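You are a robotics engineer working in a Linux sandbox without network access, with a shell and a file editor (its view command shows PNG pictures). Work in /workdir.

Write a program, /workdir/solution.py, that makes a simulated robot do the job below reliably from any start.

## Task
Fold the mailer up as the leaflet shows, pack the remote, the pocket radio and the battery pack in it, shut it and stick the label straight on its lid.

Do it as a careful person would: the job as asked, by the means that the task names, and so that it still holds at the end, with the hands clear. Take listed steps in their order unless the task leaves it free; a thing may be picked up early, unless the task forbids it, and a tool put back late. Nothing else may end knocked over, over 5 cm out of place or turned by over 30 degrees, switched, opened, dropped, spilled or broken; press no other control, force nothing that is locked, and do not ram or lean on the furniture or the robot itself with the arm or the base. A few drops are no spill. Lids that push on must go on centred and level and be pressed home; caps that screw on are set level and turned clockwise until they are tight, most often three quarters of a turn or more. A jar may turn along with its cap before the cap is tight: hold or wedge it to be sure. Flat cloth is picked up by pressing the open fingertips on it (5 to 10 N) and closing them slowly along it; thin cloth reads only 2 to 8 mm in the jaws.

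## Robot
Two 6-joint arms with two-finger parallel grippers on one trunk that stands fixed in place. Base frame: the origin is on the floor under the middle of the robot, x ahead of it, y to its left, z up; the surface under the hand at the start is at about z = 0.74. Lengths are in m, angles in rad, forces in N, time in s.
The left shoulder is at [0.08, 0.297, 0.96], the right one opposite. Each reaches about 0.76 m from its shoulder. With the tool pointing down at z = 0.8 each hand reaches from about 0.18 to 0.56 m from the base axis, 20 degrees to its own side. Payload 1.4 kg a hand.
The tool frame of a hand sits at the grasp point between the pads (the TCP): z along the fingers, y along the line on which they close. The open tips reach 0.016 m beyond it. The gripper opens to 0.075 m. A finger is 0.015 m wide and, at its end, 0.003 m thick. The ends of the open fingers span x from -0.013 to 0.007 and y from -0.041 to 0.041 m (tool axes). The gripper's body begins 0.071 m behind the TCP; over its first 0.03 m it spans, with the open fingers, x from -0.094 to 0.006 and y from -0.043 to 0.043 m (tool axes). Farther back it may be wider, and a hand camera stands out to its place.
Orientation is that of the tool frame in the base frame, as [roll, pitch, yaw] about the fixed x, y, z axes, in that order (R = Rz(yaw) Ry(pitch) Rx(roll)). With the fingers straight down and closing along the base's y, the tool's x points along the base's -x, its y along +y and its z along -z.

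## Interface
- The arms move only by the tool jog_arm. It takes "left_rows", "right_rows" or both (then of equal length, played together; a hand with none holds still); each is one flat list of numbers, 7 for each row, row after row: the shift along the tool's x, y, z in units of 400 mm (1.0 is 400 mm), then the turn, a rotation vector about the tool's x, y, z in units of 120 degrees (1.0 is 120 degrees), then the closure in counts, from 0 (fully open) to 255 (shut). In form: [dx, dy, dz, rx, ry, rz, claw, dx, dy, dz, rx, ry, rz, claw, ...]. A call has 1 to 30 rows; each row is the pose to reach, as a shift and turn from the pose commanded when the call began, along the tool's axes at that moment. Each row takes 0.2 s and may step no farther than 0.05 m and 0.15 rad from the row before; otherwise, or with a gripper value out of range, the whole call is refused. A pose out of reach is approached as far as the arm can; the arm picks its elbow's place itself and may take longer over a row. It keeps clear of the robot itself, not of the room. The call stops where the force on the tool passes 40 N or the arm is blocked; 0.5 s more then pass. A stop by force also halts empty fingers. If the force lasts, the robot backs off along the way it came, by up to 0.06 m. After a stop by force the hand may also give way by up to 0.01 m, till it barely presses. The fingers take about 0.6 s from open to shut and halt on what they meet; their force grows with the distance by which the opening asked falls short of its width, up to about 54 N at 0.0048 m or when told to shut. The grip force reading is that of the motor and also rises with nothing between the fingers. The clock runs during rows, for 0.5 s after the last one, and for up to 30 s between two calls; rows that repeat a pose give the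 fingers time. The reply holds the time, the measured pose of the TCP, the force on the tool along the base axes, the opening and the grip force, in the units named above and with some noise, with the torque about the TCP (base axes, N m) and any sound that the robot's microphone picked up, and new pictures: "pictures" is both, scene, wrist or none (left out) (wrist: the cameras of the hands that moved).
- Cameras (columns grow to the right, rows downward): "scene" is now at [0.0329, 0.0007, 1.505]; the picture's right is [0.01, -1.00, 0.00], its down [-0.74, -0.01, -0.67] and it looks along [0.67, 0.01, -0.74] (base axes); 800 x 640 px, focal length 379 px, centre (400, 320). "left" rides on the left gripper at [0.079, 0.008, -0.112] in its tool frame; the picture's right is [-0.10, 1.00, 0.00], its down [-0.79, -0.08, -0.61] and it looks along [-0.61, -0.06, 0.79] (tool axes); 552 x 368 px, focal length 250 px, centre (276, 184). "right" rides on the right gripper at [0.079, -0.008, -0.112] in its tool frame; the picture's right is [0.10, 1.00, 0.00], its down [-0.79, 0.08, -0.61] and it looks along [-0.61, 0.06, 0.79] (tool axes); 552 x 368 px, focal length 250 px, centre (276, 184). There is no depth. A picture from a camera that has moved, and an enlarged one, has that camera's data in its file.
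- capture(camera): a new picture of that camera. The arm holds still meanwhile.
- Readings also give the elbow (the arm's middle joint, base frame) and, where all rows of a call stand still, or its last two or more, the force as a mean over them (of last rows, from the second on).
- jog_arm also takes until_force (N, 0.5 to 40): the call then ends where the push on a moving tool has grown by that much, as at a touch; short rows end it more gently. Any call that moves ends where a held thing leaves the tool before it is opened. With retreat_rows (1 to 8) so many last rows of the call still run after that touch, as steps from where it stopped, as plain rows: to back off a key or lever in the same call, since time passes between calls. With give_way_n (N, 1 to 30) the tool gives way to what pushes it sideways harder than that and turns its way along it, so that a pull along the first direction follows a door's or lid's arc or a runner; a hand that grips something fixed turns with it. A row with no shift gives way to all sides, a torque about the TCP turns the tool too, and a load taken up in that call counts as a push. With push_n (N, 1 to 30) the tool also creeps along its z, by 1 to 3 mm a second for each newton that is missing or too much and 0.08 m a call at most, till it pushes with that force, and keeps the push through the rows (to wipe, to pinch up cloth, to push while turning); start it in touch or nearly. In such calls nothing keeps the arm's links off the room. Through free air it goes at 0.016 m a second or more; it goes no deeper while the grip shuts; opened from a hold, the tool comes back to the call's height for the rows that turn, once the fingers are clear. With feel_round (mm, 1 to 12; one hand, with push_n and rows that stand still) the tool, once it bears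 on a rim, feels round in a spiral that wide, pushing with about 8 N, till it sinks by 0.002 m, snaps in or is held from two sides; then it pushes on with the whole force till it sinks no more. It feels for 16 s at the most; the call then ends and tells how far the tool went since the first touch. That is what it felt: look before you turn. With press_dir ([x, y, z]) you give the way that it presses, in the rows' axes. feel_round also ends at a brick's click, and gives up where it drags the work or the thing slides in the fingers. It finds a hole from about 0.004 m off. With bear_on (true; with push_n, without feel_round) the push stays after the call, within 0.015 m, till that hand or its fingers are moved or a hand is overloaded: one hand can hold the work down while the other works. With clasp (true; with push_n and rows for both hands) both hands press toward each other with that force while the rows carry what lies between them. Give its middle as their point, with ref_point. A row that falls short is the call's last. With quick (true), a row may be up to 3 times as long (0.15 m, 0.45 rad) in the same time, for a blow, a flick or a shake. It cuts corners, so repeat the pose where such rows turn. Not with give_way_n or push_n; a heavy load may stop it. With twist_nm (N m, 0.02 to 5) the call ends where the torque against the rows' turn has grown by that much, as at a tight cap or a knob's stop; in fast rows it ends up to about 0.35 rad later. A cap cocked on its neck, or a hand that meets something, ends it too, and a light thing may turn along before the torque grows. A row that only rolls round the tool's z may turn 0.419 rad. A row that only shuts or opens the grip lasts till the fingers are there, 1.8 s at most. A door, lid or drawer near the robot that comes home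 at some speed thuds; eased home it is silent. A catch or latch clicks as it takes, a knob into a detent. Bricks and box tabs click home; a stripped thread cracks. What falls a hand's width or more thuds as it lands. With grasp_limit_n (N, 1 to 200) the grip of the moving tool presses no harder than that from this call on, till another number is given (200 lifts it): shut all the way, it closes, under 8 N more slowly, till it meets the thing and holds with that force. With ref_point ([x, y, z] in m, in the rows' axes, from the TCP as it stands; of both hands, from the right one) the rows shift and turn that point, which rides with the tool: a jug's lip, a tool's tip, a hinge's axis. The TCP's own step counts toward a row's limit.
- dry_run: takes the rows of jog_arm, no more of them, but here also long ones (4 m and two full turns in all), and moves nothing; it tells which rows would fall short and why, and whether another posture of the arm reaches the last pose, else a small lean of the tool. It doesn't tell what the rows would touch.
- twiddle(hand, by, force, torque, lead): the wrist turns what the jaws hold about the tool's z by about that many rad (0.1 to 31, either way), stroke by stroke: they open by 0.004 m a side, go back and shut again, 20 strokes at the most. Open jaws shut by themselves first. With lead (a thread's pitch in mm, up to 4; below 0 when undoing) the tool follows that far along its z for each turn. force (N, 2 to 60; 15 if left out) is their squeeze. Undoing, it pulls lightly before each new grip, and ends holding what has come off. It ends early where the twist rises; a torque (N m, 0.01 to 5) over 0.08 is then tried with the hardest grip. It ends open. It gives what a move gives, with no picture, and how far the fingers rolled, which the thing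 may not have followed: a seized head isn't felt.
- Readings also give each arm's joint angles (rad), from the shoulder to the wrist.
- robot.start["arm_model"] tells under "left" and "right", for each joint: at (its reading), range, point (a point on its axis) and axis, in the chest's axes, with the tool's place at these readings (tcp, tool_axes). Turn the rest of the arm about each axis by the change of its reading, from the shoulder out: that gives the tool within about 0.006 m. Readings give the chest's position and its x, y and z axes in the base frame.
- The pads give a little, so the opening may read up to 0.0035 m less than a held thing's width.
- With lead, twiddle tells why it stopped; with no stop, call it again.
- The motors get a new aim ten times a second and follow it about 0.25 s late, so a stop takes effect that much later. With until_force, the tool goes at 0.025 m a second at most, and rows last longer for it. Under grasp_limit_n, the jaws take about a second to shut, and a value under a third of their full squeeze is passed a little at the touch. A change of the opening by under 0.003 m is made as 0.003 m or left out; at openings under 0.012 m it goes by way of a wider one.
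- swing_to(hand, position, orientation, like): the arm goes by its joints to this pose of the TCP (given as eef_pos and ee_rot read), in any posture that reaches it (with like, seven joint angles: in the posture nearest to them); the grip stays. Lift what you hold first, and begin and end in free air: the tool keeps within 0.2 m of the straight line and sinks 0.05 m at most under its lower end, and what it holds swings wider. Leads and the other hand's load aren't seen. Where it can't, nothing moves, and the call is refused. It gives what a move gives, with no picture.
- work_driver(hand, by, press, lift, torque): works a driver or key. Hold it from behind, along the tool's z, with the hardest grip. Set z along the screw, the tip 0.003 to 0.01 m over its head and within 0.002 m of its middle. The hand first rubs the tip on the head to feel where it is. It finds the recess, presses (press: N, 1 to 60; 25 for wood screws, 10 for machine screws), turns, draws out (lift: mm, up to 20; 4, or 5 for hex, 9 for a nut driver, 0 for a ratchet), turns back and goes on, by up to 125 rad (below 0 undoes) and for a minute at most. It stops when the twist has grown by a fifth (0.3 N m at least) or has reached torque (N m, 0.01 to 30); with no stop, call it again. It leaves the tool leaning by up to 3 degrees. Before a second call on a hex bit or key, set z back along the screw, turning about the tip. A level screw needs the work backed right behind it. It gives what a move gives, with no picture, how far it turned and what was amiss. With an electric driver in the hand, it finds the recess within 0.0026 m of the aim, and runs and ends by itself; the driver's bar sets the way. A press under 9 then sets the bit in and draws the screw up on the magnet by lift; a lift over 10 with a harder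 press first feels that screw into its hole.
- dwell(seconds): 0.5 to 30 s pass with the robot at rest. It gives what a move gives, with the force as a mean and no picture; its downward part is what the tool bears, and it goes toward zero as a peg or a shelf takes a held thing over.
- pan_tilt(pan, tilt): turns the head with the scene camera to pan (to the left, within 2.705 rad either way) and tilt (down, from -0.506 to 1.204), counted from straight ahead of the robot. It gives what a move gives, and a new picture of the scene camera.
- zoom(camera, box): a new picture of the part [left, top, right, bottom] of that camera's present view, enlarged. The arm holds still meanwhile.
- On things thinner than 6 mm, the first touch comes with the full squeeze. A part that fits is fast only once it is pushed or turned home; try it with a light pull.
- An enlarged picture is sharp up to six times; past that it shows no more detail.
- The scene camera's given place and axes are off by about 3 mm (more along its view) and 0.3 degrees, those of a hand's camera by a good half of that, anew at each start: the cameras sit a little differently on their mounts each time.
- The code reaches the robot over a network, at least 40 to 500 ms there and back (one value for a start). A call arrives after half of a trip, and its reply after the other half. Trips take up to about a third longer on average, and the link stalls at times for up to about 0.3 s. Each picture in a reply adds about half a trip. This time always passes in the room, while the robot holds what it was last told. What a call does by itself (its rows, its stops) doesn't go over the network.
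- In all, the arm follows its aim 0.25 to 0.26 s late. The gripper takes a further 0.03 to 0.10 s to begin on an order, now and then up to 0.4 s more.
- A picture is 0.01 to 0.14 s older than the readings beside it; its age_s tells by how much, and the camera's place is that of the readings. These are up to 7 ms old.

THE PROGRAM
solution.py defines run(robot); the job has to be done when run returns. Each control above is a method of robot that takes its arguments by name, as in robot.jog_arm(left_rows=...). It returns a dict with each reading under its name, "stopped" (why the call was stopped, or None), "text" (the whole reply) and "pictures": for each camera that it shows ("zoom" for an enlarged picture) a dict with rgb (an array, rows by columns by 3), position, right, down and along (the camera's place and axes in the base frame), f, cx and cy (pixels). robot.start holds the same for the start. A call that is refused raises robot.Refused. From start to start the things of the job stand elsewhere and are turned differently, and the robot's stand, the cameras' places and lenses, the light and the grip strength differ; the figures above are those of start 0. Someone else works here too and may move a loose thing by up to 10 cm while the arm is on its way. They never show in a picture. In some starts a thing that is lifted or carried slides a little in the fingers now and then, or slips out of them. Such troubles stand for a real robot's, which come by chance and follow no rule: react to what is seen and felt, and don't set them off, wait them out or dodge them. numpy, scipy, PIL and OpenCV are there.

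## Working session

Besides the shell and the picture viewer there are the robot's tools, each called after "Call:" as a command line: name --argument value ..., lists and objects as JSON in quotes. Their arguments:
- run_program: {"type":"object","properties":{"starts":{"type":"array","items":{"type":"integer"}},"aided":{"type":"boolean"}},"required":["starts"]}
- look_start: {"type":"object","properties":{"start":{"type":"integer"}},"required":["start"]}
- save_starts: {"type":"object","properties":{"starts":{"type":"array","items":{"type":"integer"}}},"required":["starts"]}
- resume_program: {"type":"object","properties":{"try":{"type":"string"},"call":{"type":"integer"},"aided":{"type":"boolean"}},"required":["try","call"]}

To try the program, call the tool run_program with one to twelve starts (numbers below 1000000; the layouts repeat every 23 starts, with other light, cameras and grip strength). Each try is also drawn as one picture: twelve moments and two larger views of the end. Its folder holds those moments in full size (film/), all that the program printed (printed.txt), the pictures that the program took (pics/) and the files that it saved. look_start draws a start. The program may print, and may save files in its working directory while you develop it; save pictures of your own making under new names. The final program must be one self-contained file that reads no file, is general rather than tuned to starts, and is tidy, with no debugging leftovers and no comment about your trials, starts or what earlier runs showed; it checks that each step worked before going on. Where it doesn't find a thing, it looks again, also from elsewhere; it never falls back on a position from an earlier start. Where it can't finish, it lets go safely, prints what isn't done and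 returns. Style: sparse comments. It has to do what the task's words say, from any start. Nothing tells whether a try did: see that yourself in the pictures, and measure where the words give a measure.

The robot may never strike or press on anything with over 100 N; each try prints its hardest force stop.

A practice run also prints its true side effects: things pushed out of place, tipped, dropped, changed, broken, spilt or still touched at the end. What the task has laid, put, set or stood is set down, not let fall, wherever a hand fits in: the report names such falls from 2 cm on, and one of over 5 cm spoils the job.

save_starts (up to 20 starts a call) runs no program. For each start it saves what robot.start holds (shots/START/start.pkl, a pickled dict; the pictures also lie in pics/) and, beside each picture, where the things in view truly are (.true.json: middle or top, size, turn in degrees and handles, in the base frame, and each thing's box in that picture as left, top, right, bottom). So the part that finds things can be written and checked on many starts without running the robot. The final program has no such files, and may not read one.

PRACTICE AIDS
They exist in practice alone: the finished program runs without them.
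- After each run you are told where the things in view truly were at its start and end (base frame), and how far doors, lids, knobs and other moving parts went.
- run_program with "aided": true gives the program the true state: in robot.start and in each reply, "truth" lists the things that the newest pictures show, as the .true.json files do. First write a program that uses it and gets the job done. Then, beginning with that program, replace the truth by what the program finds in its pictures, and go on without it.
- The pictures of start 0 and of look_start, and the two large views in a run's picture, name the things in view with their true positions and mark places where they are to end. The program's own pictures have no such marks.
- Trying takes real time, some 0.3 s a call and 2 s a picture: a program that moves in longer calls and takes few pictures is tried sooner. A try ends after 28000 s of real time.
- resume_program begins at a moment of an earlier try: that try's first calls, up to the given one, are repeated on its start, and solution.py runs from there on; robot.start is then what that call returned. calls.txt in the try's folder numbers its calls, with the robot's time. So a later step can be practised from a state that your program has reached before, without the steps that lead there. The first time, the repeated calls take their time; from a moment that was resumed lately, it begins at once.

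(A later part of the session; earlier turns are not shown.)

```bash
cd /workdir; cat src/e_survey.py src/f_plan.py src/f_slide.py
```

```text
# ---------------------------------------------------------------- getting ready
FEEDER = vec(0.12, 0.118, 0.075)


def rest_pose(arm):
    return tool_at(vec(0.2, arm.side * (0.47 if arm.side > 0 else 0.42), 0.98), -UP, vec(-1, -0.8 * arm.side, 0))


def corners(B, angles):
    F = panel_frames(B, angles)
    return np.vstack([apply(F[n], np.c_[p[3], np.zeros(len(p[3]))]) for n, p in PANELS.items()])


def azimuth_from(arm, point):
    d = point - arm.chain.point[0]
    return np.degrees(np.arctan2(d[1], d[0]))


class Job:
    def __init__(self, robot):
        self.bot = Robot(robot)
        self.left, self.right = self.bot.arms
        self.B, self.angles, self.locked, self.holder = None, dict.fromkeys(FOLDS, 0.0), set(), None
        self.things, self.places, self.stations, self.tries = {}, {}, {}, 0

    def at(self, x, y, z):
        """A point given in mm in the mailer's frame."""
        return apply(self.B, vec(x, y, z) / 1000)

    def way(self, *d):
        """A vector given along the mailer's axes."""
        return self.B[:3, :3] @ vec(*d)

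    def on(self, panel, x, y, z, **angles):
        """Where a point of the flat blank is now, or at the given angles; in mm in the mailer's frame."""
        return apply(panel_frames(np.eye(4), {**self.angles, **angles})[panel], vec(x, y, z) / 1000) * 1000

    def normal(self, panel, **angles):
        return panel_frames(self.B, {**self.angles, **angles})[panel][:3, 2]

    def half_width(self, s):
        return 105 if self.angles.get('outer' + 'LR'[s > 0], 0) > 30 else 238

    def tool(self, tip, azimuth, tilt, roll=0.0):
        """Tool pose in the mailer's frame; at roll 0 the camera trails under the hand, at 90 it is on its left."""
        T = tool_at(vec(*tip) / 1000, heading(azimuth, tilt), heading(azimuth, tilt - 90))
        return self.B @ T @ pose(rot([0, 0, rad(roll)]))

    def tip_of(self, arm):
        return apply(inv(self.B), arm.tip) * 1000

    def park(self, *arms):
        self.bot.travel({a: rest_pose(a) for a in arms or self.bot.arms})

    def survey(self):
        """Find the blank, and level the head camera on it."""
        bot = self.bot
        self.park()
        for target in (vec(0.44, 0, TABLE), vec(0.44, 0.25, TABLE), vec(0.44, -0.25, TABLE)):
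            view = bot.turn_head(target)
            view.table = bot.table = table_tint([view])
            B = find_blank(view, robot_mask(view, bot.arms))
            if B is None:
                continue
            view = bot.overview(corners(B, {}))
            mask = robot_mask(view, bot.arms, 15)
            T, _, share = camera_from_blank(view, B, mask, (40, 25, 15, 8, 4, 3), (0.1, 0.1))
            if share > 0.6:
                seen = view.T @ inv(T) @ B
                self.B = flat_pose(*view.on_plane(view.project(seen[:3, 3]), TABLE)[:2], yaw_of(seen))
                bot.head_fix = self.B @ inv(seen)
                print('blank', self.B[:3, 3], np.degrees(yaw_of(self.B)), 'fix', seen[:3, 3] - self.B[:3, 3], np.degrees(rotvec(bot.head_fix[:3, :3])), share)
                return
        raise Trouble('the flat mailer was not found')

    def sight(self, arm, view, reaches, doubt):
        T, cov, share = camera_from_blank(view, self.B, robot_mask(view, self.bot.arms, 8), reaches, doubt)
        if share > 0.75:
            cov = cov + np.diag([0.002 ** 2] * 3 + [0.0005 ** 2] * 3)
            return arm.q, T, np.linalg.cholesky(np.linalg.inv(cov)).T

    def learn_arm(self, arm):
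        """Look at the blank from several postures and fit the arm's errors."""
        bot, views, arm.sights = self.bot, [], []
        middle = apply(self.B, [0, 0.05, 0]) * 0.5 + vec(0.4, 0, TABLE) * 0.5
        for dx, dy, z, tilt, swing, roll in ((-0.04, 0.10, 0.95, 0, 0, 0), (0.02, 0.02, 0.90, 15, 15, 50), (0.03, -0.06, 0.87, 30, 0, 85),
                                             (-0.08, -0.04, 0.85, 10, -25, 30), (-0.09, 0.08, 0.86, 10, -30, -40),
                                             (0.0, 0.05, 0.85, 25, 10, -85), (0.06, 0.11, 0.88, 20, -20, -45), (-0.02, 0.0, 0.92, 12, 20, 0)):
            tip = vec(middle[0] + dx, middle[1] + arm.side * dy, z)
            azimuth = azimuth_from(arm, tip)
            reach = np.linalg.norm((tip - arm.chain.point[0])[:2])
            out = heading(azimuth, 90)
            along = rot(out * rad(swing * arm.side)) @ heading(azimuth, max(tilt, 250 * (reach - 0.44)))
            T = tool_at(tip, along, -out) @ pose(rot([0, 0, rad(roll * arm.side)]))
            T = arm.true(arm.joints_for(T, arm.chain.at, 0.08)[0])
            view = bot.hand_view(arm, bot.travel({arm: (T, OPEN)}, pictures='wrist'))
            views.append(view)
            sight = self.sight(arm, view, (36, 28, 20, 12, 8, 5, 3) if len(arm.sights) < 2 else (12, 8, 5, 3), (0.2, 0.03))
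            if sight:
                arm.sights.append(sight)
                arm.calibrate()
        arm.fingertips, arm.table = find_fingertips(arm, views), table_tint(views)
        misfit = arm.calibrate()
        print(arm.hand, len(arm.sights), len(arm.fingertips), 'rms', misfit.std(), 'base', arm.error[:6] * 1e3, np.degrees(arm.error[6:]), 'cam', (inv(arm.mount) @ arm.camera)[:3, 3] * 1e3)
        if len(arm.sights) < 4:
            raise Trouble(f'the {arm.hand} hand camera did not see the mailer')

    def measure_room(self):
        """The table's edges, the wall at its right end, and the leaflet."""
        view = self.bot.overview()
        self.low, self.high = find_table(view, robot_mask(view, self.bot.arms))
        self.things['wall'] = pose(p=(0.5, self.low[1] - 1.01, 1)), vec(1, 1, 1)
        self.things['leaflet'] = find_leaflet(view) or (pose(p=(1.78, 0, 1)), vec(1, 1, 1))

    def get_ready(self):
        self.survey()
        self.measure_room()
        for name in ('label', *PACKING):
            self.search(name)
        for arm in self.bot.arms:
            B = self.B
            self.learn_arm(arm)
            self.park(arm)
            self.look()
            if not near_to(B, self.B, 0.004, 1.2):
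                raise Trouble('the mailer has moved')
            self.B = B

    def note(self, name, F):
        """Keep a thing's place, and the block that the hands must avoid."""
        if name == 'label':
            F = F @ pose(rot([0, 0, np.pi * (F[0, 1] < 0)]))
            self.things['feeder'] = F @ pose(p=(0, 0.027, -FEEDER[2] / 2)), FEEDER / 2
        else:
            self.things[name] = F @ pose(p=SIZES[name] * UP / 2), SIZES[name] / 2
        self.places[name] = F
        return F

    def spot(self, view, name, near=None, z=None):
        """Find a thing in a picture: anywhere on the table, or near a place."""
        low, high = self.low, np.minimum(self.high, [0.85, 1])
        if near is not None:
            low, high = np.maximum(low, near[:2] - 0.17), np.minimum(high, near[:2] + 0.17)
        shun = [self.things[n] for n in ('leaflet', 'feeder')[:1 + (name != 'label')] if n in self.things and self.things[n][1][0] < 0.5]
        z = z or TABLE + FEEDER[2] * (name == 'label')
        return find_thing(view, robot_mask(view, self.bot.arms, 6), name, low, high, shun, z)

    def free_view(self):
        for arm in self.bot.arms:
            if arm is not self.holder and apart(arm.now, rest_pose(arm))[0] > 0.05:
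                go(self, arm, rest_pose(arm))

    def search(self, name):
        """Look for a thing from above; failing that with the hands away, and then by a hand camera."""
        bot, arm = self.bot, self.right if name == 'label' else self.left
        middle = vec(0.48, 0.3 * arm.side, TABLE)

        def views():
            half = middle + block_corners(vec(0.5, 0.7, 0))
            yield bot.overview(half, 0)
            self.free_view()
            yield bot.overview(half, 0)
            yield bot.overview()
            for dy in (0, 0.15, -0.15):
                go(self, arm, pointing(arm, middle + vec(-0.14, dy, 0.22)), OPEN)
                yield bot.hand_view(arm)
        for view in views():
            F = self.spot(view, name)
            audit_thing(self, view, name, F)
            if F is not None:
                return self.note(name, F)
        raise Trouble(f'the {name} was not found')

    def belief(self, expected):
        """The state that the mailer should have, and its spread."""
        doubts = {n: 6 if abs(a) > 8 or n in ('lid', 'wingL', 'wingR') else 2 for n, a in self.angles.items()}
        doubts.update({n: 0.5 for n in self.locked})
        doubts.update({n: np.clip(abs(a - self.angles[n]) / 3, 14, 20) for n, a in expected.items()})
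        angles = {**self.angles, **expected}
        return np.r_[self.B[:2, 3], yaw_of(self.B), rad([angles[n] for n in FOLDS])], np.r_[0.02, 0.02, 0.1, rad([doubts[n] for n in FOLDS])]

    def look(self, failed=None, **expected):
        """Fit the mailer anew. The folds named have just been worked on and should be near the angles given, or else near those in `failed`."""
        bot, outcomes = self.bot, [expected, {**expected, **failed}] if failed else [expected]
        beliefs = [self.belief(angles) for angles in outcomes]
        self.angles.update(outcomes[-1])
        for attempt, (margin, reach, turns) in enumerate(((0.1, 0.03, 1), (0.15, 0.06, 5), (0.45, 0.13, 12))):
            if attempt:
                self.free_view()
            view = bot.overview(np.vstack([corners(self.B, {**self.angles, **angles}) for angles in outcomes]), margin)
            tracker, wider = Tracker(view, robot_mask(view, bot.arms, 4), self.at(0, 0, 40)), np.r_[2, 2, 2, [1.4] * len(FOLDS)] ** attempt
            fits = [tracker.fit(prior, spread * wider, reach, 0.05 * np.arange(-turns, turns + 1)) for prior, spread in beliefs]
            _, x, doubt, share = max(fits, key=lambda fit: fit[0])
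            doubt = dict(zip(['x', 'y', 'yaw'] + FOLDS, doubt))
            clear = max(doubt['x'], doubt['y']) < 0.0015 and all(doubt[n] < rad(4) for n in expected if n[:3] not in ('top', 'inn', 'fla') and (n, expected[n]) != ('lid', 90))
            audit(self, view, *beliefs[0], x, expected, share, clear, attempt)
            if share > (0.72, 0.65, 0.55)[attempt] and (clear or attempt):
                self.B, self.angles = flat_pose(*x[:3]), dict(zip(FOLDS, np.degrees(x[3:])))
                return
        raise Trouble('the mailer is not seen as it should be')


# ---------------------------------------------------------------- finding room for the hands
def other(job, arm):
    return job.right if arm is job.left else job.left


def blocks(job, angles=None, skip=()):
    return FIXED + [block for name, block in job.things.items() if name not in skip] + panel_blocks(job.B, {**job.angles, **(angles or {})}, skip)


def choose(job, arm, stroke, ranges, states=None, gap=0.0, avoid=None, name='', skip=(), least=-0.03):
    """The arguments of `stroke`, out of all in `ranges`, whose poses are in reach and have most room.

    The first value of each range is the one liked best. `states` gives the panels' angles at each pose."""
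    index = np.array(list(np.ndindex(*map(len, ranges))))
    options = [[r[i] for r, i in zip(ranges, row)] for row in index]
    q, miss = arm.joints_for(np.array([stroke(*o) for o in options]), arm.chain.at)
    slack = arm.slack(q).min(1)
    ok = np.flatnonzero((miss.max(1) < 0.001) & (slack > 0.03))
    if not len(ok):
        raise Trouble(f'the {arm.hand} arm cannot reach {name}')
    balls = arm.balls(q[ok], gap)
    room = np.min([(gap_to_blocks(balls[:, k], blocks(job, state, skip)) - ROOM).min(1)
                   for k, state in enumerate(states or [None] * q.shape[1])], 0)
    if avoid is not None:
        room = np.minimum(room, [gap_to_balls(b, avoid).min() - 0.012 for b in balls])
    score = np.minimum(room, 0) * 3 + np.minimum(room, 0.012) + 0.02 * np.minimum(slack[ok], 0.3) - 0.0007 * index[ok].sum(1)
    best = score.argmax()
    explain(job, name, arm, options[ok[best]], room[best], slack[ok[best]], balls[best], states, skip, avoid)
    if room[best] < least:
        raise Trouble(f'the {arm.hand} hand has no room at {name}')
    return options[ok[best]], balls[best]


def go(job, arm, T, claw=None, **options):
    """Take a hand to a pose by a way that is clear of everything."""
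    goal, miss = arm.joints_for(T, arm.chain.at)
    job.bot.note_miss(arm, miss, -1)
    claw = arm.claw if claw is None else claw
    near, beside = blocks(job), other(job, arm)
    beside = beside.balls(beside.q, beside.gap)
    gaps = [gap_for(arm.claw), gap_for(claw)]

    def clearance(balls):
        return np.minimum(gap_to_blocks(balls, near), gap_to_balls(balls, beside))
    ends = np.array([arm.aim_q, goal])
    at_ends = [arm.balls(q, g) for q, g in zip(ends, gaps)]
    at_ends = [(b[:, :3], clearance(b)) for b in at_ends]

    def judge(vias):
        route = np.concatenate([np.broadcast_to(ends[0], (len(vias), 1, 6)), vias, np.broadcast_to(goal, (len(vias), 1, 6))], 1)
        Q = np.concatenate([np.linspace(route[:, k], route[:, k + 1], n, axis=1)[:, 1:] for k, n in enumerate((8, 17, 8))], 1)
        lack = 0
        for part, gap in [(slice(0, 16), gaps[0]), (slice(7, None), gaps[1])] if gaps[0] != gaps[1] else [(slice(None), gaps[0])]:
            balls = arm.balls(Q[:, part], gap)
            P = balls[..., :3]
            wanted = np.minimum(0.022, np.minimum(*[c - 0.002 + 0.15 * np.linalg.norm(P - p, axis=-1) for p, c in at_ends]))
            stride = np.linalg.norm(np.gradient(P, axis=1), axis=-1)
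            lack = np.maximum(lack, (wanted + np.maximum(stride / 2 - 0.012, 0) - clearance(balls)).max((1, 2)))
        return lack, abs(np.diff(route, axis=1)).max(2).sum(1)
    raised = [arm.joints_for(np.array([shifted(arm.true(q), h * UP) for q in ends]), ends, 0.1)[0] for h in (0.03, 0.06, 0.1, 0.16)]
    vias = np.array([np.linspace(*ends, 6)[[1, 4]]] + raised + [[a[0], b[1]] for a in raised for b in raised])
    dice = np.random.default_rng(0)
    for spread in (0.3, 0.2, 0.3, 0.12, 0.2, 0.08, 0.05, 0):
        lack, length = judge(vias)
        order = np.argsort(lack + 0.002 * length)
        if lack[order[0]] < 0.002 or not spread:
            break
        best = vias[order[:4]]
        vias = np.concatenate([best, np.repeat(best, 20, 0) + dice.normal(0, spread, (80, 2, 6)) * [0.6, 0.6, 0.8, 1, 1, 1]])
        vias = np.clip(vias, arm.chain.range[:, 0] + 0.05, arm.chain.range[:, 1] - 0.05)
    if lack[order[0]] > 0.003:
        print('  go', arm.hand, 'lack %.0f' % (lack[order[0]] * 1e3), 'ends', [round(c.min() * 1e3) for _, c in at_ends])
    if lack[order[0]] > 0.02:
        raise Trouble(f'the {arm.hand} hand found no clear way')
    a, b = vias[order[0]]
    arm.trim = np.zeros(3)
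    reply = job.bot.glide({arm: [(a, arm.claw), ((a + b) / 2, claw), (b, claw), (goal, claw)]}, **options)
    if apart(arm.now, T)[0] > 0.025:
        raise Trouble(f'the {arm.hand} hand did not arrive')
    return reply


def go_laden(job, arm, T, load, **options):
    """The same with a thing in the fingers, given as balls in the tool frame."""
    arm.load = load
    try:
        return go(job, arm, T, **options)
    finally:
        arm.load = load[:0]


def go_both(job, goals):
    """Take the hands to their (pose, claw), the one first whose goal is free."""
    def room(arm):
        T, claw = goals[arm]
        beside = other(job, arm)
        return gap_to_balls(arm.balls(arm.joints_for(T, arm.chain.at)[0], gap_for(claw)), beside.balls(beside.q, beside.gap)).min()
    order = sorted(goals, key=room, reverse=True)
    if room(order[0]) < 0.01:
        go(job, other(job, order[0]), rest_pose(other(job, order[0])))
    for arm in order:
        go(job, arm, *goals[arm])


# ---------------------------------------------------------------- laying the blank straight
def station(job, y, margin=0.1):
    """The mailer's pose square before the robot, its middle at least `margin` from the table's edge."""
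    return flat_pose(max(0.39, job.low[0] + margin), y, -np.pi / 2)


def outline_gap(B, obstacles, points=FLAT[0][::4]):
    """For points on the blank's outline, the gap to the nearest obstacle."""
    P = apply(B, points) + 0.004 * UP
    return gap_to_blocks(np.c_[P, np.zeros(len(P))], obstacles)


def work_place(job):
    """Where the blank is folded: as far left as the feeder asks, and short of the leaflet."""
    places = [station(job, y, 0.145) for y in np.linspace(0, 0.2, 21)]
    B = next((B for B in places if outline_gap(B, [job.things['feeder']]).min() > 0.045), places[-1])
    nearer = np.clip(0.03 - outline_gap(B, [job.things['leaflet']]).min(), 0, min(0.008, B[0, 3] - job.low[0] - 0.145))
    return shifted(B, vec(-nearer, 0, 0))


def slide_route(job, goal):
    """Poses of the blank from here to the goal that keep clear of what must stay in place."""
    obstacles = FIXED[1:] + [job.things[n] for n in ('feeder', 'leaflet', 'wall')]
    turn = wrap(yaw_of(goal) - yaw_of(job.B))
    n = int(max(abs(turn) / rad(8), apart(job.B, goal)[0] / 0.03)) + 2
    straight, yaws = np.linspace(job.B[:2, 3], goal[:2, 3], n + 1), yaw_of(job.B) + np.linspace(0, turn, n + 1)

    def poses(x):
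        return [flat_pose(*p, yaw) for p, yaw in zip(straight + np.pad(x.reshape(-1, 2), ((1, 1), (0, 0))), yaws)]

    def misfit(x):
        lack = [np.linalg.norm(np.maximum(0.025 - outline_gap(B, obstacles), 0)) for B in poses(x)[1:-1]]
        return np.r_[lack, 0.5 * np.diff(np.pad(x.reshape(-1, 2), ((1, 1), (0, 0))), axis=0).ravel()]
    return poses(least_squares(misfit, np.zeros(2 * n - 2), max_nfev=15).x)


def pointing(arm, tip):
    """A pose that points down at the tip, leaning as the arm's reach asks."""
    azimuth, reach = azimuth_from(arm, tip), np.linalg.norm((tip - arm.chain.point[0])[:2])
    tilt = max(0.0, 250 * (reach - 0.43))
    return tool_at(tip, heading(azimuth, tilt), heading(azimuth, tilt - 90))


def inner_points(angles):
    """Points well inside the blank's outline, on the panels that lie flat."""
    grid = np.stack(np.meshgrid(np.arange(-0.22, 0.23, 0.02), np.arange(-0.1, 0.3, 0.02)), -1).reshape(-1, 2)
    grid = grid[np.any([inside(PANELS[name][3], grid) for name, T in panel_frames(np.eye(4), angles).items() if T[2, 2] > cos(8)], 0)]
    grid = np.c_[grid, np.zeros(len(grid))]
    return grid[np.linalg.norm(grid[:, None] - FLAT[0], axis=2).min(1) > 0.024]


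def slide_grips(job, route):
    """Two points of the blank by which the hands can take it farthest along the route, and how far."""
    grid = inner_points(job.angles)
    P = np.array([apply(B, grid) for B in route])
    free = gap_to_blocks(np.concatenate([P + 0.07 * UP, np.full(P.shape[:2] + (1,), 0.075)], 2), [job.things['feeder']]) > 0
    reach = [np.linalg.norm((P - a.chain.point[0])[..., :2], axis=2) for a in job.bot.arms]
    good = [free & (r < 0.52) & (P[..., 0] > max(0.29, job.low[0] + 0.025)) & (a.side * P[..., 1] > -0.06) for a, r in zip(job.bot.arms, reach)]
    steps = np.cumprod(good[0][:, :, None] & good[1][:, None] & (P[:, :, None, 1] - P[:, None, :, 1] > 0.17), 0).sum(0)
    span = np.minimum(np.linalg.norm(grid[:, None] - grid, axis=2), 0.34)
    i, j = np.unravel_index(np.argmax(steps + 10 * span - 10 * (reach[0].max(0)[:, None] + reach[1].max(0)).clip(0.86)), steps.shape)
    if steps[i, j] < 2:
        raise Trouble('the hands cannot slide the mailer')
    return dict(zip(job.bot.arms, grid[[i, j]] + CARD * UP)), route[:steps[i, j]]


def slide_blank(job, goal):
    """Both hands press lightly on the blank and take it to the goal, stroke by stroke."""
    bot = job.bot

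    def press(arm, tip, force, along=vec(0, 0, 0)):
        return arm.pressing(pointing(arm, tip), force * (0.5 * along - UP))
    for _ in range(12):
        if near_to(job.B, goal, 0.012, 3.5):
            return
        grips, route = slide_grips(job, slide_route(job, goal)[:7])
        print('slide', {a.hand: g for a, g in grips.items()}, len(route), route[-1][:2, 3], np.degrees(yaw_of(route[-1])))
        ways = {a: np.array([apply(B, g) for B in route]) for a, g in grips.items()}
        # The card creeps under the fingertips, so they go a little farther than it is to.
        ways = {a: np.vstack([P, P[-1] + (P[-1] - P[-2]) * min(1, 0.006 / (np.linalg.norm(P[-1] - P[-2]) + 1e-6))]) for a, P in ways.items()}
        go_both(job, {a: (pointing(a, P[0] + 0.025 * UP), SHUT) for a, P in ways.items()})
        bot.move({a: [press(a, P[0] + 0.005 * UP, 0), press(a, P[0], 6)] for a, P in ways.items()}, speed=0.08)
        for a in ways: say(job, a, 'down')
        bot.move({a: [press(a, p, 6, d / (np.linalg.norm(d) + 0.001)) for p, d in zip(P, np.diff(P, axis=0, prepend=[2 * P[0] - P[1]]))]
                  for a, P in ways.items()}, speed=0.08)
        for a in ways: say(job, a, f'slid lag {(ways[a][-1] - a.tip) * 1e3}')
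        bot.move({a: [press(a, a.tip, 1), pointing(a, a.tip + 0.03 * UP)] for a in ways})
        job.B = blend(job.B, route[-1], 0.9)
        job.look()
    raise Trouble('the mailer could not be laid straight')
```

```bash
cd /workdir; cat src/h_shut.py src/k_run.py src/x_dev.py
```

```text
# ---------------------------------------------------------------- the lid
def twist(job, arm, panel, point, directions, most):
    """Take a panel by its faces and turn it about its crease, as far as the wrist allows."""
    bot, holder = job.bot, other(job, arm)
    first, lid = job.angles.get(panel, 0), job.angles.get('lid', 0)

    def state(angle):
        return {panel: angle, 'lid': np.interp(angle, (first, first + 40), (lid, 0))}

    def held(angle, direction, flip, back=0):
        return by_faces(job, panel, state(angle), point, direction, flip, back)
    arc, beside = np.linspace(first, 0.88 * most - 10, 7), holder.balls(holder.q, holder.gap)
    option, _ = choose(job, arm, lambda *o: [held(first, *o, 0.045)] + [held(a, *o) for a in arc], (directions, (1, -1)),
                       [{panel: a} for a in (first, *arc)], 0.003, beside, 'a fold of the lid', [panel])
    last = arc[-1]
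    while last < most:
        q = arm.joints_for(held(last + 2, *option), arm.chain.at, -0.3)[0]
        balls = arm.balls(q, 0)
        if arm.slack(q) < 0.06 or min(gap_to_balls(balls, beside).min(), gap_to_blocks(balls, blocks(job, skip=[panel])).min()) < 0.002:
            break
        last += 2
    go(job, arm, held(first, *option, 0.045), claw_for(0.05))
    bot.move({arm: held(first, *option)})
    bot.grip({arm: SHUT}, grasp_limit_n=200)
    say(job, arm, f'{panel} held {arm.gap}')
    bot.move({arm: [held(a, *option) for a in np.linspace(first, last, 10)[1:]]}, speed=0.12)
    say(job, arm, f'{panel} {last}')
    bot.wait(4)
    job.angles.update(state(0.57 * last))
    bot.move({arm: [held(a, *option) for a in np.linspace(last, 0.58 * last, 5)[1:]]})
    bot.grip({arm: claw_for(0.025)})
    bot.move({arm: held(0.58 * last, *option, 0.05)})


def pinch_wing(job, arm):
    """With one finger behind the lid, the hand pushes its wing over and squeezes it, so that it stays turned in."""
    bot, holder = job.bot, other(job, arm)
    wing = 'wing' + side_of(job, arm)[1]

    def pinch(angle, tilt, roll, out=0, gap=None):
        gap = gap or (40 * sin(angle) + 8) / 1000
        return inward(job, arm, (92 + 40 * cos(angle) + out, 70 - 500 * gap, 140), 180, tilt, roll), claw_for(gap)
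    first = job.angles[wing] - 8
    option, _ = choose(job, arm, lambda *o: [pinch(first, *o, 22)[0], pinch(160, *o)[0]], ((55, 62, 48, 40), (0, 180)), [{}, {}], 0.03, holder.balls(holder.q, 0),
                       'a wing', [wing])
    go(job, arm, *pinch(first, *option, 22))
    for part in ((first, 75, 90), (110, 130), (145, 160)):
        bot.move({arm: [pinch(a, *option) for a in part]}, speed=0.08, rest=2)
        say(job, arm, f'pinch {part[-1]} {arm.gap}')
    bot.wait(5)
    bot.move({arm: [pinch(145, *option, 0, 0.04), pinch(125, *option, 0, 0.075)]}, speed=0.05, rest=2)
    bot.move({arm: pinch(65, *option, 22, 0.075)}, speed=0.12)
    job.look(**{wing: 90})


def twist_wing(job, arm, most):
    s, letter = side_of(job, arm)
    twist(job, arm, 'wing' + letter, (s * 120, 203), [-90 - s * tilt for tilt in (70, 62, 55)], most)


def fold_wing(job, arm):
    if job.angles['wing' + side_of(job, arm)[1]] < 50:
        twist_wing(job, arm, 130)
    pinch_wing(job, arm)


def fold_flap(job, arm):
    twist(job, arm, 'flap', (30, 282), (-135, -120, -150), 100)


def fingertip_on(job, arm, panel, y, lean, side, roll, **angles):
    """Shut fingertips on the middle line of a panel's outer face; the hand leans to its own side and toward the front."""
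    T = inward(job, arm, job.on(panel, 0, y, 0, **angles), 180, side, roll)
    return touching(hinge(apply(T, [0, 0, TIP]), job.way(1, 0, 0), rad(lean)) @ T, job.normal(panel, **angles))


def shut_lid(job):
    """The left hand leads the lid down by its flap and tucks the flap in behind the front wall, while the right bears on the lid's hinge."""
    bot, left, right = job.bot, job.left, job.right
    first = job.angles['lid'], job.angles['flap']
    lead = np.linspace(first, (max(45, first[0] + 2), 64), 5)
    tuck = [(max(lid, lead[-1, 0]), flap) for lid, flap in ((48, 78), (50, 92), (52, 104), (54, 113), (56, 114), (62, 113), (68, 112), (73, 108))]
    trimming = 0.8 * job.B[:3, 1:3] @ job.B[:3, 1:3].T

    def pusher(lid, flap, more, *turn):
        return fingertip_on(job, left, 'flap', 293, np.interp(lid + flap, (50, 120, 180), (0, 10, 45)) + more, *turn, lid=lid, flap=flap)

    def presser(lid, more, *turn):
        return fingertip_on(job, left, 'lid', 225, 25 + more, *turn, lid=lid)

    def brace(lid, *turn):
        return fingertip_on(job, right, 'lid', 151, *turn, lid=lid)

    def on_flap(lid, flap):
        return pusher(lid, flap, *lefts), np.interp(flap, (45, 64, 92, 114), (1, 2.5, 7, 9)) * job.normal('flap', lid=lid, flap=flap)

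    def bearing(lid, force):
        return right.pressing(brace(lid, *rights), force * job.normal('lid', lid=lid + 8))
    arc = [lead[-1], *tuck[1::2]]
    states = [{'lid': lid, 'flap': flap} for lid, flap in arc]
    lefts, swept = choose(job, left, lambda *o: [pusher(*p, *o) for p in (first, *arc)] + [presser(90, *o)], ((0, 8, -8), (30, 38, 20, 46), (0, 180)),
                          [{}, *states, {'lid': 90, 'flap': 90}], name='the tuck flap')
    rights, _ = choose(job, right, lambda *o: [shifted(brace(lid, *o), h * UP) for lid, h in ((45, 0.03), (45, 0), (90, 0))],
                       ((10, 20, 0, -10), (30, 38, 20, 46), (0, -45, 180)), [{'lid': lid} for lid in (45, 45, 90)], 0, swept[1:], 'the lid')
    go(job, left, shifted(pusher(*first, *lefts), -0.02 * job.normal('flap')), SHUT)
    for lid, flap in lead:
        bot.steer({left: on_flap(lid, flap)}, trimming, speed=0.08)
        say(job, left, f'lead {lid:.0f} {flap:.0f} trim {_f(left.trim * 1e3)}')
    job.angles.update(states[0])
    go(job, right, shifted(brace(lid, *rights), 0.02 * UP), SHUT)
    bot.move({right: [brace(lid, *rights), bearing(lid, 2)]}, speed=0.08)
    for lid, flap in tuck:
        bot.steer({left: on_flap(lid, flap)}, trimming, {right: bearing(lid, np.interp(flap, (70, 92, 106), (3, 8, 15)))}, speed=0.06)
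        say(job, left, f'tuck {lid:.0f} {flap} trim {_f(left.trim * 1e3)}')
        say(job, right, '    ')
    bot.move({left: [pusher(73, 99, *lefts), shifted(pusher(73, 99, *lefts), job.way(0, -0.025, 0.028))], right: bearing(74, 14)}, speed=0.06)
    job.angles.update(lid=72, flap=98)
    go(job, left, presser(60, *lefts))
    say(job, left, 'over')
    bot.move({left: [presser(80, *lefts), left.pressing(presser(90, *lefts), -8 * UP)], right: [bearing(80, 10), brace(85, *rights)]}, speed=0.06)
    bot.move({right: shifted(brace(85, *rights), 0.05 * UP)})
    bot.wait(5)
    say(job, left, 'home')
    bot.move({left: [presser(lid, *lefts) for lid in (90, 75, 55)]}, speed=0.1)
    job.angles.update(lid=58, flap=45)
    job.free_view()
    job.look(failed={'lid': 56, 'flap': 45}, lid=90, flap=90)


# ---------------------------------------------------------------- the job
def first_that_suits(job, places, suits):
    """The first of these places for the mailer that passes the test, or else the last."""
    B = job.B
    try:
        for job.B in places:
            if suits(job):
                break
        return job.B
    finally:
        job.B = B


def passes_feeder(job):
    """Whether the right hand has room to get at the side and the back ear."""
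    arm = job.right
    under = [side_pose(job, arm, (260, 0, 16), 58, 0, *place) for place in ((-15, 12), (-25, 20), (-35, 28))]
    balls = arm.balls(arm.joints_for(np.array(under + [job.tool((130, 108, 21), 190, 42, 135)]), arm.chain.at)[0], 0)
    room = (gap_to_blocks(balls, [job.things['feeder']]) - np.maximum(ROOM, 0)).min(1)
    return room[:3].max() > 0.012 and room[3] > 0.004


def label_fits(job):
    try:
        return bool(label_grip(job, job.places['label']))
    except Trouble:
        return False


def turn_for_label(job):
    places = [job.stations['home'] @ pose(rot([0, 0, rad(a)])) for a in (0, 15, 30, -15, 42, -30, 0)]
    job.stations['last'] = first_that_suits(job, places, label_fits)
    carry(job, job.left, job.stations['last'])


def make_room(job):
    """Choose where to work, move away what lies there, and slide the blank there."""
    work = work_place(job)
    aside = first_that_suits(job, [station(job, y) for y in np.arange(work[1, 3], 0.24, 0.02)], passes_feeder)
    home = station(job, max(0.05, work[1, 3] - 0.05))
    job.stations = {'work': work, 'aside': aside, 'home': home}
    blank = np.vstack([FLAT[0][::3], inner_points({})[::2]])
    left_hand = np.array([(-185, 210, 0), (-220, 212, 0), (-260, 215, 0), (-270, -20, 0), (-295, -20, 0)]) / 1000
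    box = blank[(abs(blank[:, 0]) < 0.17) & (abs(blank[:, 1]) < 0.1)]
    route = slide_route(job, work)
    busy = [balls_at(B, blank, min(0.022, 0.008 * k)) for k, B in enumerate(route)]
    busy += [balls_at(work, left_hand, vec(28, 38, 48, 32, 32) / 1000), balls_at(aside, box, 0.025), balls_at(home, box, 0.025)]
    print('places', work[:2, 3], aside[:2, 3], home[:2, 3])
    clear_away(job, np.vstack(busy))
    slide_blank(job, work)


def steps(job):
    """What is to be done, where, the hand that holds the box meanwhile, the action, and the least angles that it must leave."""
    left, right = job.bot.arms

    def side(arm, place):
        letter = side_of(job, arm)[1]
        ears = [(f'fold a {arm.hand} ear in', place, other(job, arm), (fold_ear, arm, kind), {kind + letter: 62}) for kind in ('fear', 'bear')]
        return ears + [(f'raise the {arm.hand} side', place, other(job, arm), (crease_side, arm), {'outer' + letter: 35, 'top' + letter: 25})]
    return [
        ('find the things', None, None, (Job.get_ready,), {}),
        ('lay the mailer straight', None, None, (make_room,), {}),
        ('crease the front wall', 'work', None, (crease_front,), {'front': 15}),
        ('crease the back wall', 'work', None, (raise_back,), {'back': 30}),
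        ('raise the front wall', 'work', None, (raise_front, left, 2), {'front': 62}),
        ('raise the back wall', 'work', None, (overfold_back,), {'back': 85}),
        ('lean the lid back', 'work', right, (lean_back, left, 'back', 66, 1), {}),
        *side(left, 'work'),
        *side(right, 'aside'),
        ('stand the back wall up', 'home', left, (stand_up, right, 'back', 101, 82, 0), {}),
        ('lock the right side', 'home', left, (latch_side, right), {'outerR': 85}),
        ('lock the left side', 'home', right, (latch_side, left), {'outerL': 85}),
        ('open the lid wide', 'home', right, (lean_back, left, 'lid', -50, 4), {}),
        *[('pack the ' + name, 'home', None, (pack, name), {}) for name in PACKING],
        ('stand the lid up', 'home', right, (stand_up, left, 'lid', 22, 0, 2), {'lid': -8}),
        ('fold the left wing', 'home', right, (fold_wing, left), {'wingL': 78}),
        ('fold the tuck flap', 'home', left, (fold_flap, right), {}),
        ('fold the right wing', 'home', left, (fold_wing, right), {'wingR': 78}),
        ('turn the box for the label', None, left, (turn_for_label,), {}),
        ('shut the lid', 'last', None, (shut_lid,), {'lid': 86}),
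        ('stick the label on', None, None, (stick_label,), {})]


def meets_leaflet(job):
    return job.angles['back'] < 15 and outline_gap(job.B, [job.things['leaflet']]).min() < 0.003


def bring(job, place, holder):
    """See that the mailer is at its place and held as it should be."""
    if holder:
        hold_with(job, holder)
    if place and holder:
        carry(job, holder, job.stations[place])
    elif place and not near_to(job.B, job.stations[place], 0.015 if meets_leaflet(job) else 0.04, 7):
        if job.angles['front'] < 55:
            slide_blank(job, job.stations[place])
        elif job.angles['lid'] < 30:
            carry(job, job.left if job.B[1, 3] > 0 else job.right, job.stations[place])
    hold_with(job, holder)


def draw_back(job, arm):
    """Open the fingers a little, and draw the hand back along them as far as it has room."""
    bot = job.bot
    bot.glide({arm: [(arm.q, arm.claw)]})
    bot.grip({arm: claw_for(arm.gap + 0.016)}, grasp_limit_n=200)
    beside, way = other(job, arm), []
    for length in np.arange(0.02, 0.125, 0.02):
        q = arm.joints_for(shifted(arm.now, length * (0.3 * UP - arm.now[:3, 2])), arm.q)[0]
        balls = arm.balls(q, arm.gap)
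        near = FIXED[1:] + [block for name, block in job.things.items() if name not in PACKING]
        if way and min(gap_to_blocks(balls, near).min(), gap_to_balls(balls, beside.balls(beside.q, beside.gap)).min()) < 0.005:
            break
        way.append((q, arm.claw))
    bot.glide({arm: way})


def withdraw(job):
    """Take the working hand out while the other still holds, then let go; park both."""
    bot, holder = job.bot, job.holder
    if holder and holder.hand in bot.aims:
        bot.glide({holder: bot.aims[holder.hand]})
    job.holder, bot.aims = None, {}
    for arm in sorted(bot.arms, key=lambda a: (a is holder, a.hand not in bot.moved)):
        if apart(arm.now, rest_pose(arm))[0] > 0.05:
            if arm is holder and near_to(arm.now, arm.held, 0.015, 15):
                unclamp(job, arm)
            else:
                draw_back(job, arm)
    job.free_view()


def insist(job, what, place, holder, action, least):
    """Do a step until a look shows that it has worked."""
    lack, lost = np.inf, False
    for job.tries in range(5):
        try:
            if lost:
                withdraw(job)
                if job.B is not None and action[0] is not Job.get_ready:
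                    job.look(**{n: job.angles[n] for n in least})
            lost = True
            bring(job, place, holder)
            action[0](job, *action[1:])
            lack, lost = max([a - job.angles[n] for n, a in least.items()], default=0), False
            if lack <= 0:
                return
            print(f'{what}: {lack:.0f} degrees short')
        except (Trouble, job.bot.robot.Refused) as trouble:
            print(f'{what}: {trouble}')
    if lost or lack > 8:
        raise Trouble(what)


def run(robot):
    job = Job(robot)
    todo = steps(job)
    try:
        while todo:
            insist(job, *todo[0])
            del todo[0]
    except Trouble:
        print('Not done: ' + ', '.join(step[0] for step in todo))
    try:
        withdraw(job)
    except (Trouble, robot.Refused) as trouble:
        print(f'The hands are not parked: {trouble}')


import pickle as _pickle, base64 as _b64, zlib as _zlib, time as _time, traceback as _tb
from PIL import Image as _Image
np.set_printoptions(precision=4, suppress=True, linewidth=200)
def save(name, obj):
    _pickle.dump(obj, open(name + '.pkl', 'wb'))
def savepic(name, pic):
    _Image.fromarray(pic['rgb'] if isinstance(pic, dict) else pic).save(name + '.png')
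def _plain(o):
    return {k: v for k, v in o.__dict__.items() if k not in ('robot', 'bot', 'left', 'right', 'arms', 'chain', 'reply', 'head', 'holder', 'rgb', 'tints')}
def _state(job):
    bot = job.bot
    return dict(job=_plain(job), holder=job.holder and job.holder.hand, bot=_plain(bot), arms=[_plain(a) for a in bot.arms], chains=[a.chain.__dict__ for a in bot.arms],
                head=_plain(bot.head), calls=bot.calls)
def checkpoint(job, name):
    save(f'ck_{name}', _state(job))
    print('CHECKPOINT', name, 'call', job.bot.calls, 'clock', _log[-1]['clock'] if _log else 0, 'real %.0f' % (_time.time() - _t0), flush=True)
def restore(robot, d=None):
    d = d or _pickle.loads(_zlib.decompress(_b64.b64decode(STATE)))
    def make(cls, dd):
        o = cls.__new__(cls); o.__dict__.update(dd); return o
    job = make(Job, d['job']); bot = job.bot = make(Robot, d['bot']); bot.robot = robot
    bot.arms = tuple(make(Arm, a) for a in d['arms']); bot.left, bot.right = job.left, job.right = bot.arms
    for a, c in zip(bot.arms, d['chains']): a.chain = make(Chain, c)
    bot.head = make(View, d['head']); bot.reply = robot and robot.start
    bot.__dict__.setdefault('moved', ()); bot.__dict__.setdefault('clicks', 0); bot.__dict__.setdefault('aims', {}); job.__dict__.setdefault('tries', 0)
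    for a in bot.arms: a.__dict__.setdefault('trim', np.zeros(3))
    job.holder = d.get('holder') and getattr(job, d['holder'])
    return job
NAMES = {'front wall': 'front', 'back wall': 'back', 'lid': 'lid', 'tuck flap': 'flap'}
for _s, _S in (('left', 'L'), ('right', 'R')):
    for _a, _b in (('front ear', 'fear'), ('back ear', 'bear'), ('lid wing', 'wing'), ('outer wall', 'outer'), ('wall top', 'top'), ('inner wall', 'inner')): NAMES[_s + ' ' + _a] = _b + _S
def truth(reply):
    return {t['name'].replace('mailer ', '').replace('pocket ', ''): t for t in reply.get('truth') or []}
def angles_of(reply):
    return {NAMES[n]: t['now'] for n, t in truth(reply).items() if n in NAMES and 'now' in t}
_t0, _log, _shots, _said = _time.time(), [], [], {}
_call = Robot.call
def _logged(self, name, **args):
    r = _call(self, name, **args)
    if 'left_eef_pos' in r:
        _log.append(dict(n=self.calls, name=name, clock=r.get('clock'), truth=r.get('truth'), stopped=r['stopped'], text=r['text'][-200:],
                         **{a.hand: dict(q=a.q, order=a.order, aim_q=a.aim_q, F=a.force, gap=a.gap, grip=r[a.hand + '_gripper_force']) for a in self.arms}))
    return r
Robot.call = _logged
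def news(reply):
    """the true angles that changed since they were last printed"""
    out = {n: round(a) for n, a in angles_of(reply).items() if abs(a - _said.get(n, 0)) > 2.5}
    _said.update(out)
    return ' '.join(f'{n}={a}' for n, a in out.items())
def _box(reply):
    m = truth(reply).get('mailer')
    return '(%.0f %.0f %.0f%s)' % (m['centre'][0] * 1e3, m['centre'][1] * 1e3, m['yaw'], ' t%d' % m['tilt'] if m['tilt'] else '') if m else ''
def _f(v):
    return '[' + ' '.join('%.0f' % x for x in v) + ']'
def say(job, a, tag, point=(0, 0, TIP)):
    r = job.bot.reply; at = lambda T: _f(apply(inv(job.B) @ T, point) * 1e3)
    print(job.bot.calls, tag, a.hand[0], at(a.now), 'aim', at(a.aim), 'F', _f(a.force @ job.B[:3, :3]), _box(r), news(r))
def _shot(im, name):
    out = np.zeros((288, 360, 3), np.uint8); h = round(360 * im.shape[0] / im.shape[1])
    out[:h] = cv2.resize(im, (360, h), interpolation=cv2.INTER_AREA)[:288]
    cv2.putText(out, name, (4, 18), 0, 0.55, (255, 255, 0), 2)
    _shots.append(out)
    k = (len(_shots) - 1) // 16
    S = _shots[16 * k:]; S = S + [0 * out] * (-len(S) % 4)
    cv2.imwrite(f'sheet{k}.jpg', np.vstack([np.hstack(S[i:i + 4]) for i in range(0, len(S), 4)])[..., ::-1])
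def _keep(job, view, **more):
    cv2.imwrite(f'v{job.bot.calls}.png', view.rgb[..., ::-1])
    save(f'v{job.bot.calls}', dict(view=_plain(view), truth=job.bot.reply.get('truth'), state=_state(job), **more))
def audit(job, view, prior, spread, x, expected, share, clear, attempt):
    r = job.bot.reply; m = truth(r).get('mailer'); true = angles_of(r); est = dict(zip(FOLDS, np.degrees(x[3:])))
    err = _f([(x[0] - m['centre'][0]) * 1e3, (x[1] - m['centre'][1]) * 1e3, wrap(np.degrees(x[2]) - m['yaw'], 360)]) if m else ''
    bad = ' '.join(f'{n}:{est[n]:.0f}/{true.get(n, np.nan):.0f}' for n in FOLDS if n in expected or abs(est[n] - true.get(n, est[n])) > 6)
    print(job.bot.calls, f'LOOK{len(_shots)} try {attempt} share {share:.2f}', '' if clear else 'unclear', 'at', _f([x[0] * 1e3, x[1] * 1e3, np.degrees(x[2])]), 'moved', _f((x - prior)[:3] * [1e3, 1e3, 57.3]), 'err', err, bad, '|', news(r))
    im = view.rgb.copy()
    for T, plate in zip(panel_frames(flat_pose(*x[:3]), est).values(), PLATES):
        cv2.polylines(im, [view.project(apply(T, plate[1::2])).round().astype(np.int32)], True, (0, 255, 0), 1)
    _shot(im, f'{len(_shots)} @{job.bot.calls} ' + ' '.join(expected)); _keep(job, view, prior=prior, spread=spread, x=x, expected=expected)
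def audit_thing(job, view, name, F, slid=None):
    t = truth(job.bot.reply).get(name); im = view.rgb.copy()
    if F is not None:
        cv2.polylines(im, [view.project(apply(F, block_corners(SIZES[name])[:4])).round().astype(np.int32)], True, (0, 255, 0), 1)
    print(job.bot.calls, f'THING{len(_shots)}', name, None if F is None else _f([*F[:2, 3] * 1e3, np.degrees(yaw_of(F))]), 'true', t and (_f([*np.array(t['centre']) * 1e3, t['yaw'], t['tilt']])), '' if slid is None else 'slid %.0f' % (slid * 1e3))
    _shot(im, f'{len(_shots)} @{job.bot.calls} {name}'); _keep(job, view, name=name, F=F)
def peek(job, name, p=(0, 50, 60), s=0.2):
    v = job.bot.overview(apply(job.B, [vec(*p) / 1000 + s * vec(a, b, 0) for a in (-1, 1) for b in (-1, 1)]), 0.0)
    _shot(v.rgb, f'{len(_shots)} @{job.bot.calls} {name}'); _keep(job, v)
    print(job.bot.calls, f'PEEK{len(_shots) - 1}', name, _box(job.bot.reply), news(job.bot.reply))
def lab(job, tag, F=None):
    peek(job, tag, (20, 0, 75) if F is None else apply(inv(job.B), F[:3, 3]) * 1000, 0.11); t = truth(job.bot.reply).get('label', {})
    print('   label', [t.get(k) for k in ('centre', 'yaw', 'tilt', 'foot_top_z')], job.right.gap)
def explain(job, name, arm, option, room, slack, balls, states, skip, avoid):
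    names = ['table', 'stand'] + [n for n in job.things if n not in skip] + [n for n in PANELS if n not in skip for _ in range(1 + n.startswith('wing'))]
    worst = []
    for k, state in enumerate(states or [None] * len(balls)):
        for n, b in zip(names, blocks(job, state, skip)):
            g = gap_to_blocks(balls[k], [b]) - ROOM; worst.append((g.min(), n, k, g.argmin()))
    if avoid is not None:
        g = gap_to_balls(balls, avoid) - 0.012; k, i = np.unravel_index(g.argmin(), g.shape); worst.append((g.min(), 'arm', k, i))
    seen = {}
    for g, n, k, i in sorted(worst):
        if g < 0.002 and n not in seen: seen[n] = '%s:%.0f@%d/%s' % (n, g * 1e3, k, 'arm%d' % i if i < 10 else 'body%d' % (i - 10) if i < 10 + len(BODY_BALLS) else 'fin%d' % ((i - 10 - len(BODY_BALLS)) % len(FINGER_BALLS)))
    print('  choose', name, arm.hand[0], [round(float(o), 3) for o in option], 'room %.0f slack %.2f' % (room * 1e3, slack), *list(seen.values())[:4])
_print, _brief = print, []
def dev_run(robot, first=0, last=99, job=None, quiet=False):
    global print
    if quiet:
        _out = open('log.txt', 'w')
        def print(*a, **k):
            _print(*a, file=_out, flush=True)
            if isinstance(a[0], str) and a[0].startswith(('GAVE', 'CRASH', 'ALL DONE')): _print(*a)
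    job = job or (restore(robot) if first else Job(robot))
    try:
        for k, step in list(enumerate(steps(job)))[first:last]:
            print(f'== STEP {k} {step[0]}')
            insist(job, *step)
            checkpoint(job, k + 1)
        if last >= len(steps(job)): withdraw(job); print('ALL DONE')
    except Trouble as t:
        print('GAVE UP', t, [f'{f.name}:{f.lineno}' for f in _tb.extract_tb(t.__traceback__)][1:])
    except Exception:
        print('CRASH', _tb.format_exc()[-900:])
    finally:
        save('log', _log)
    return job
```

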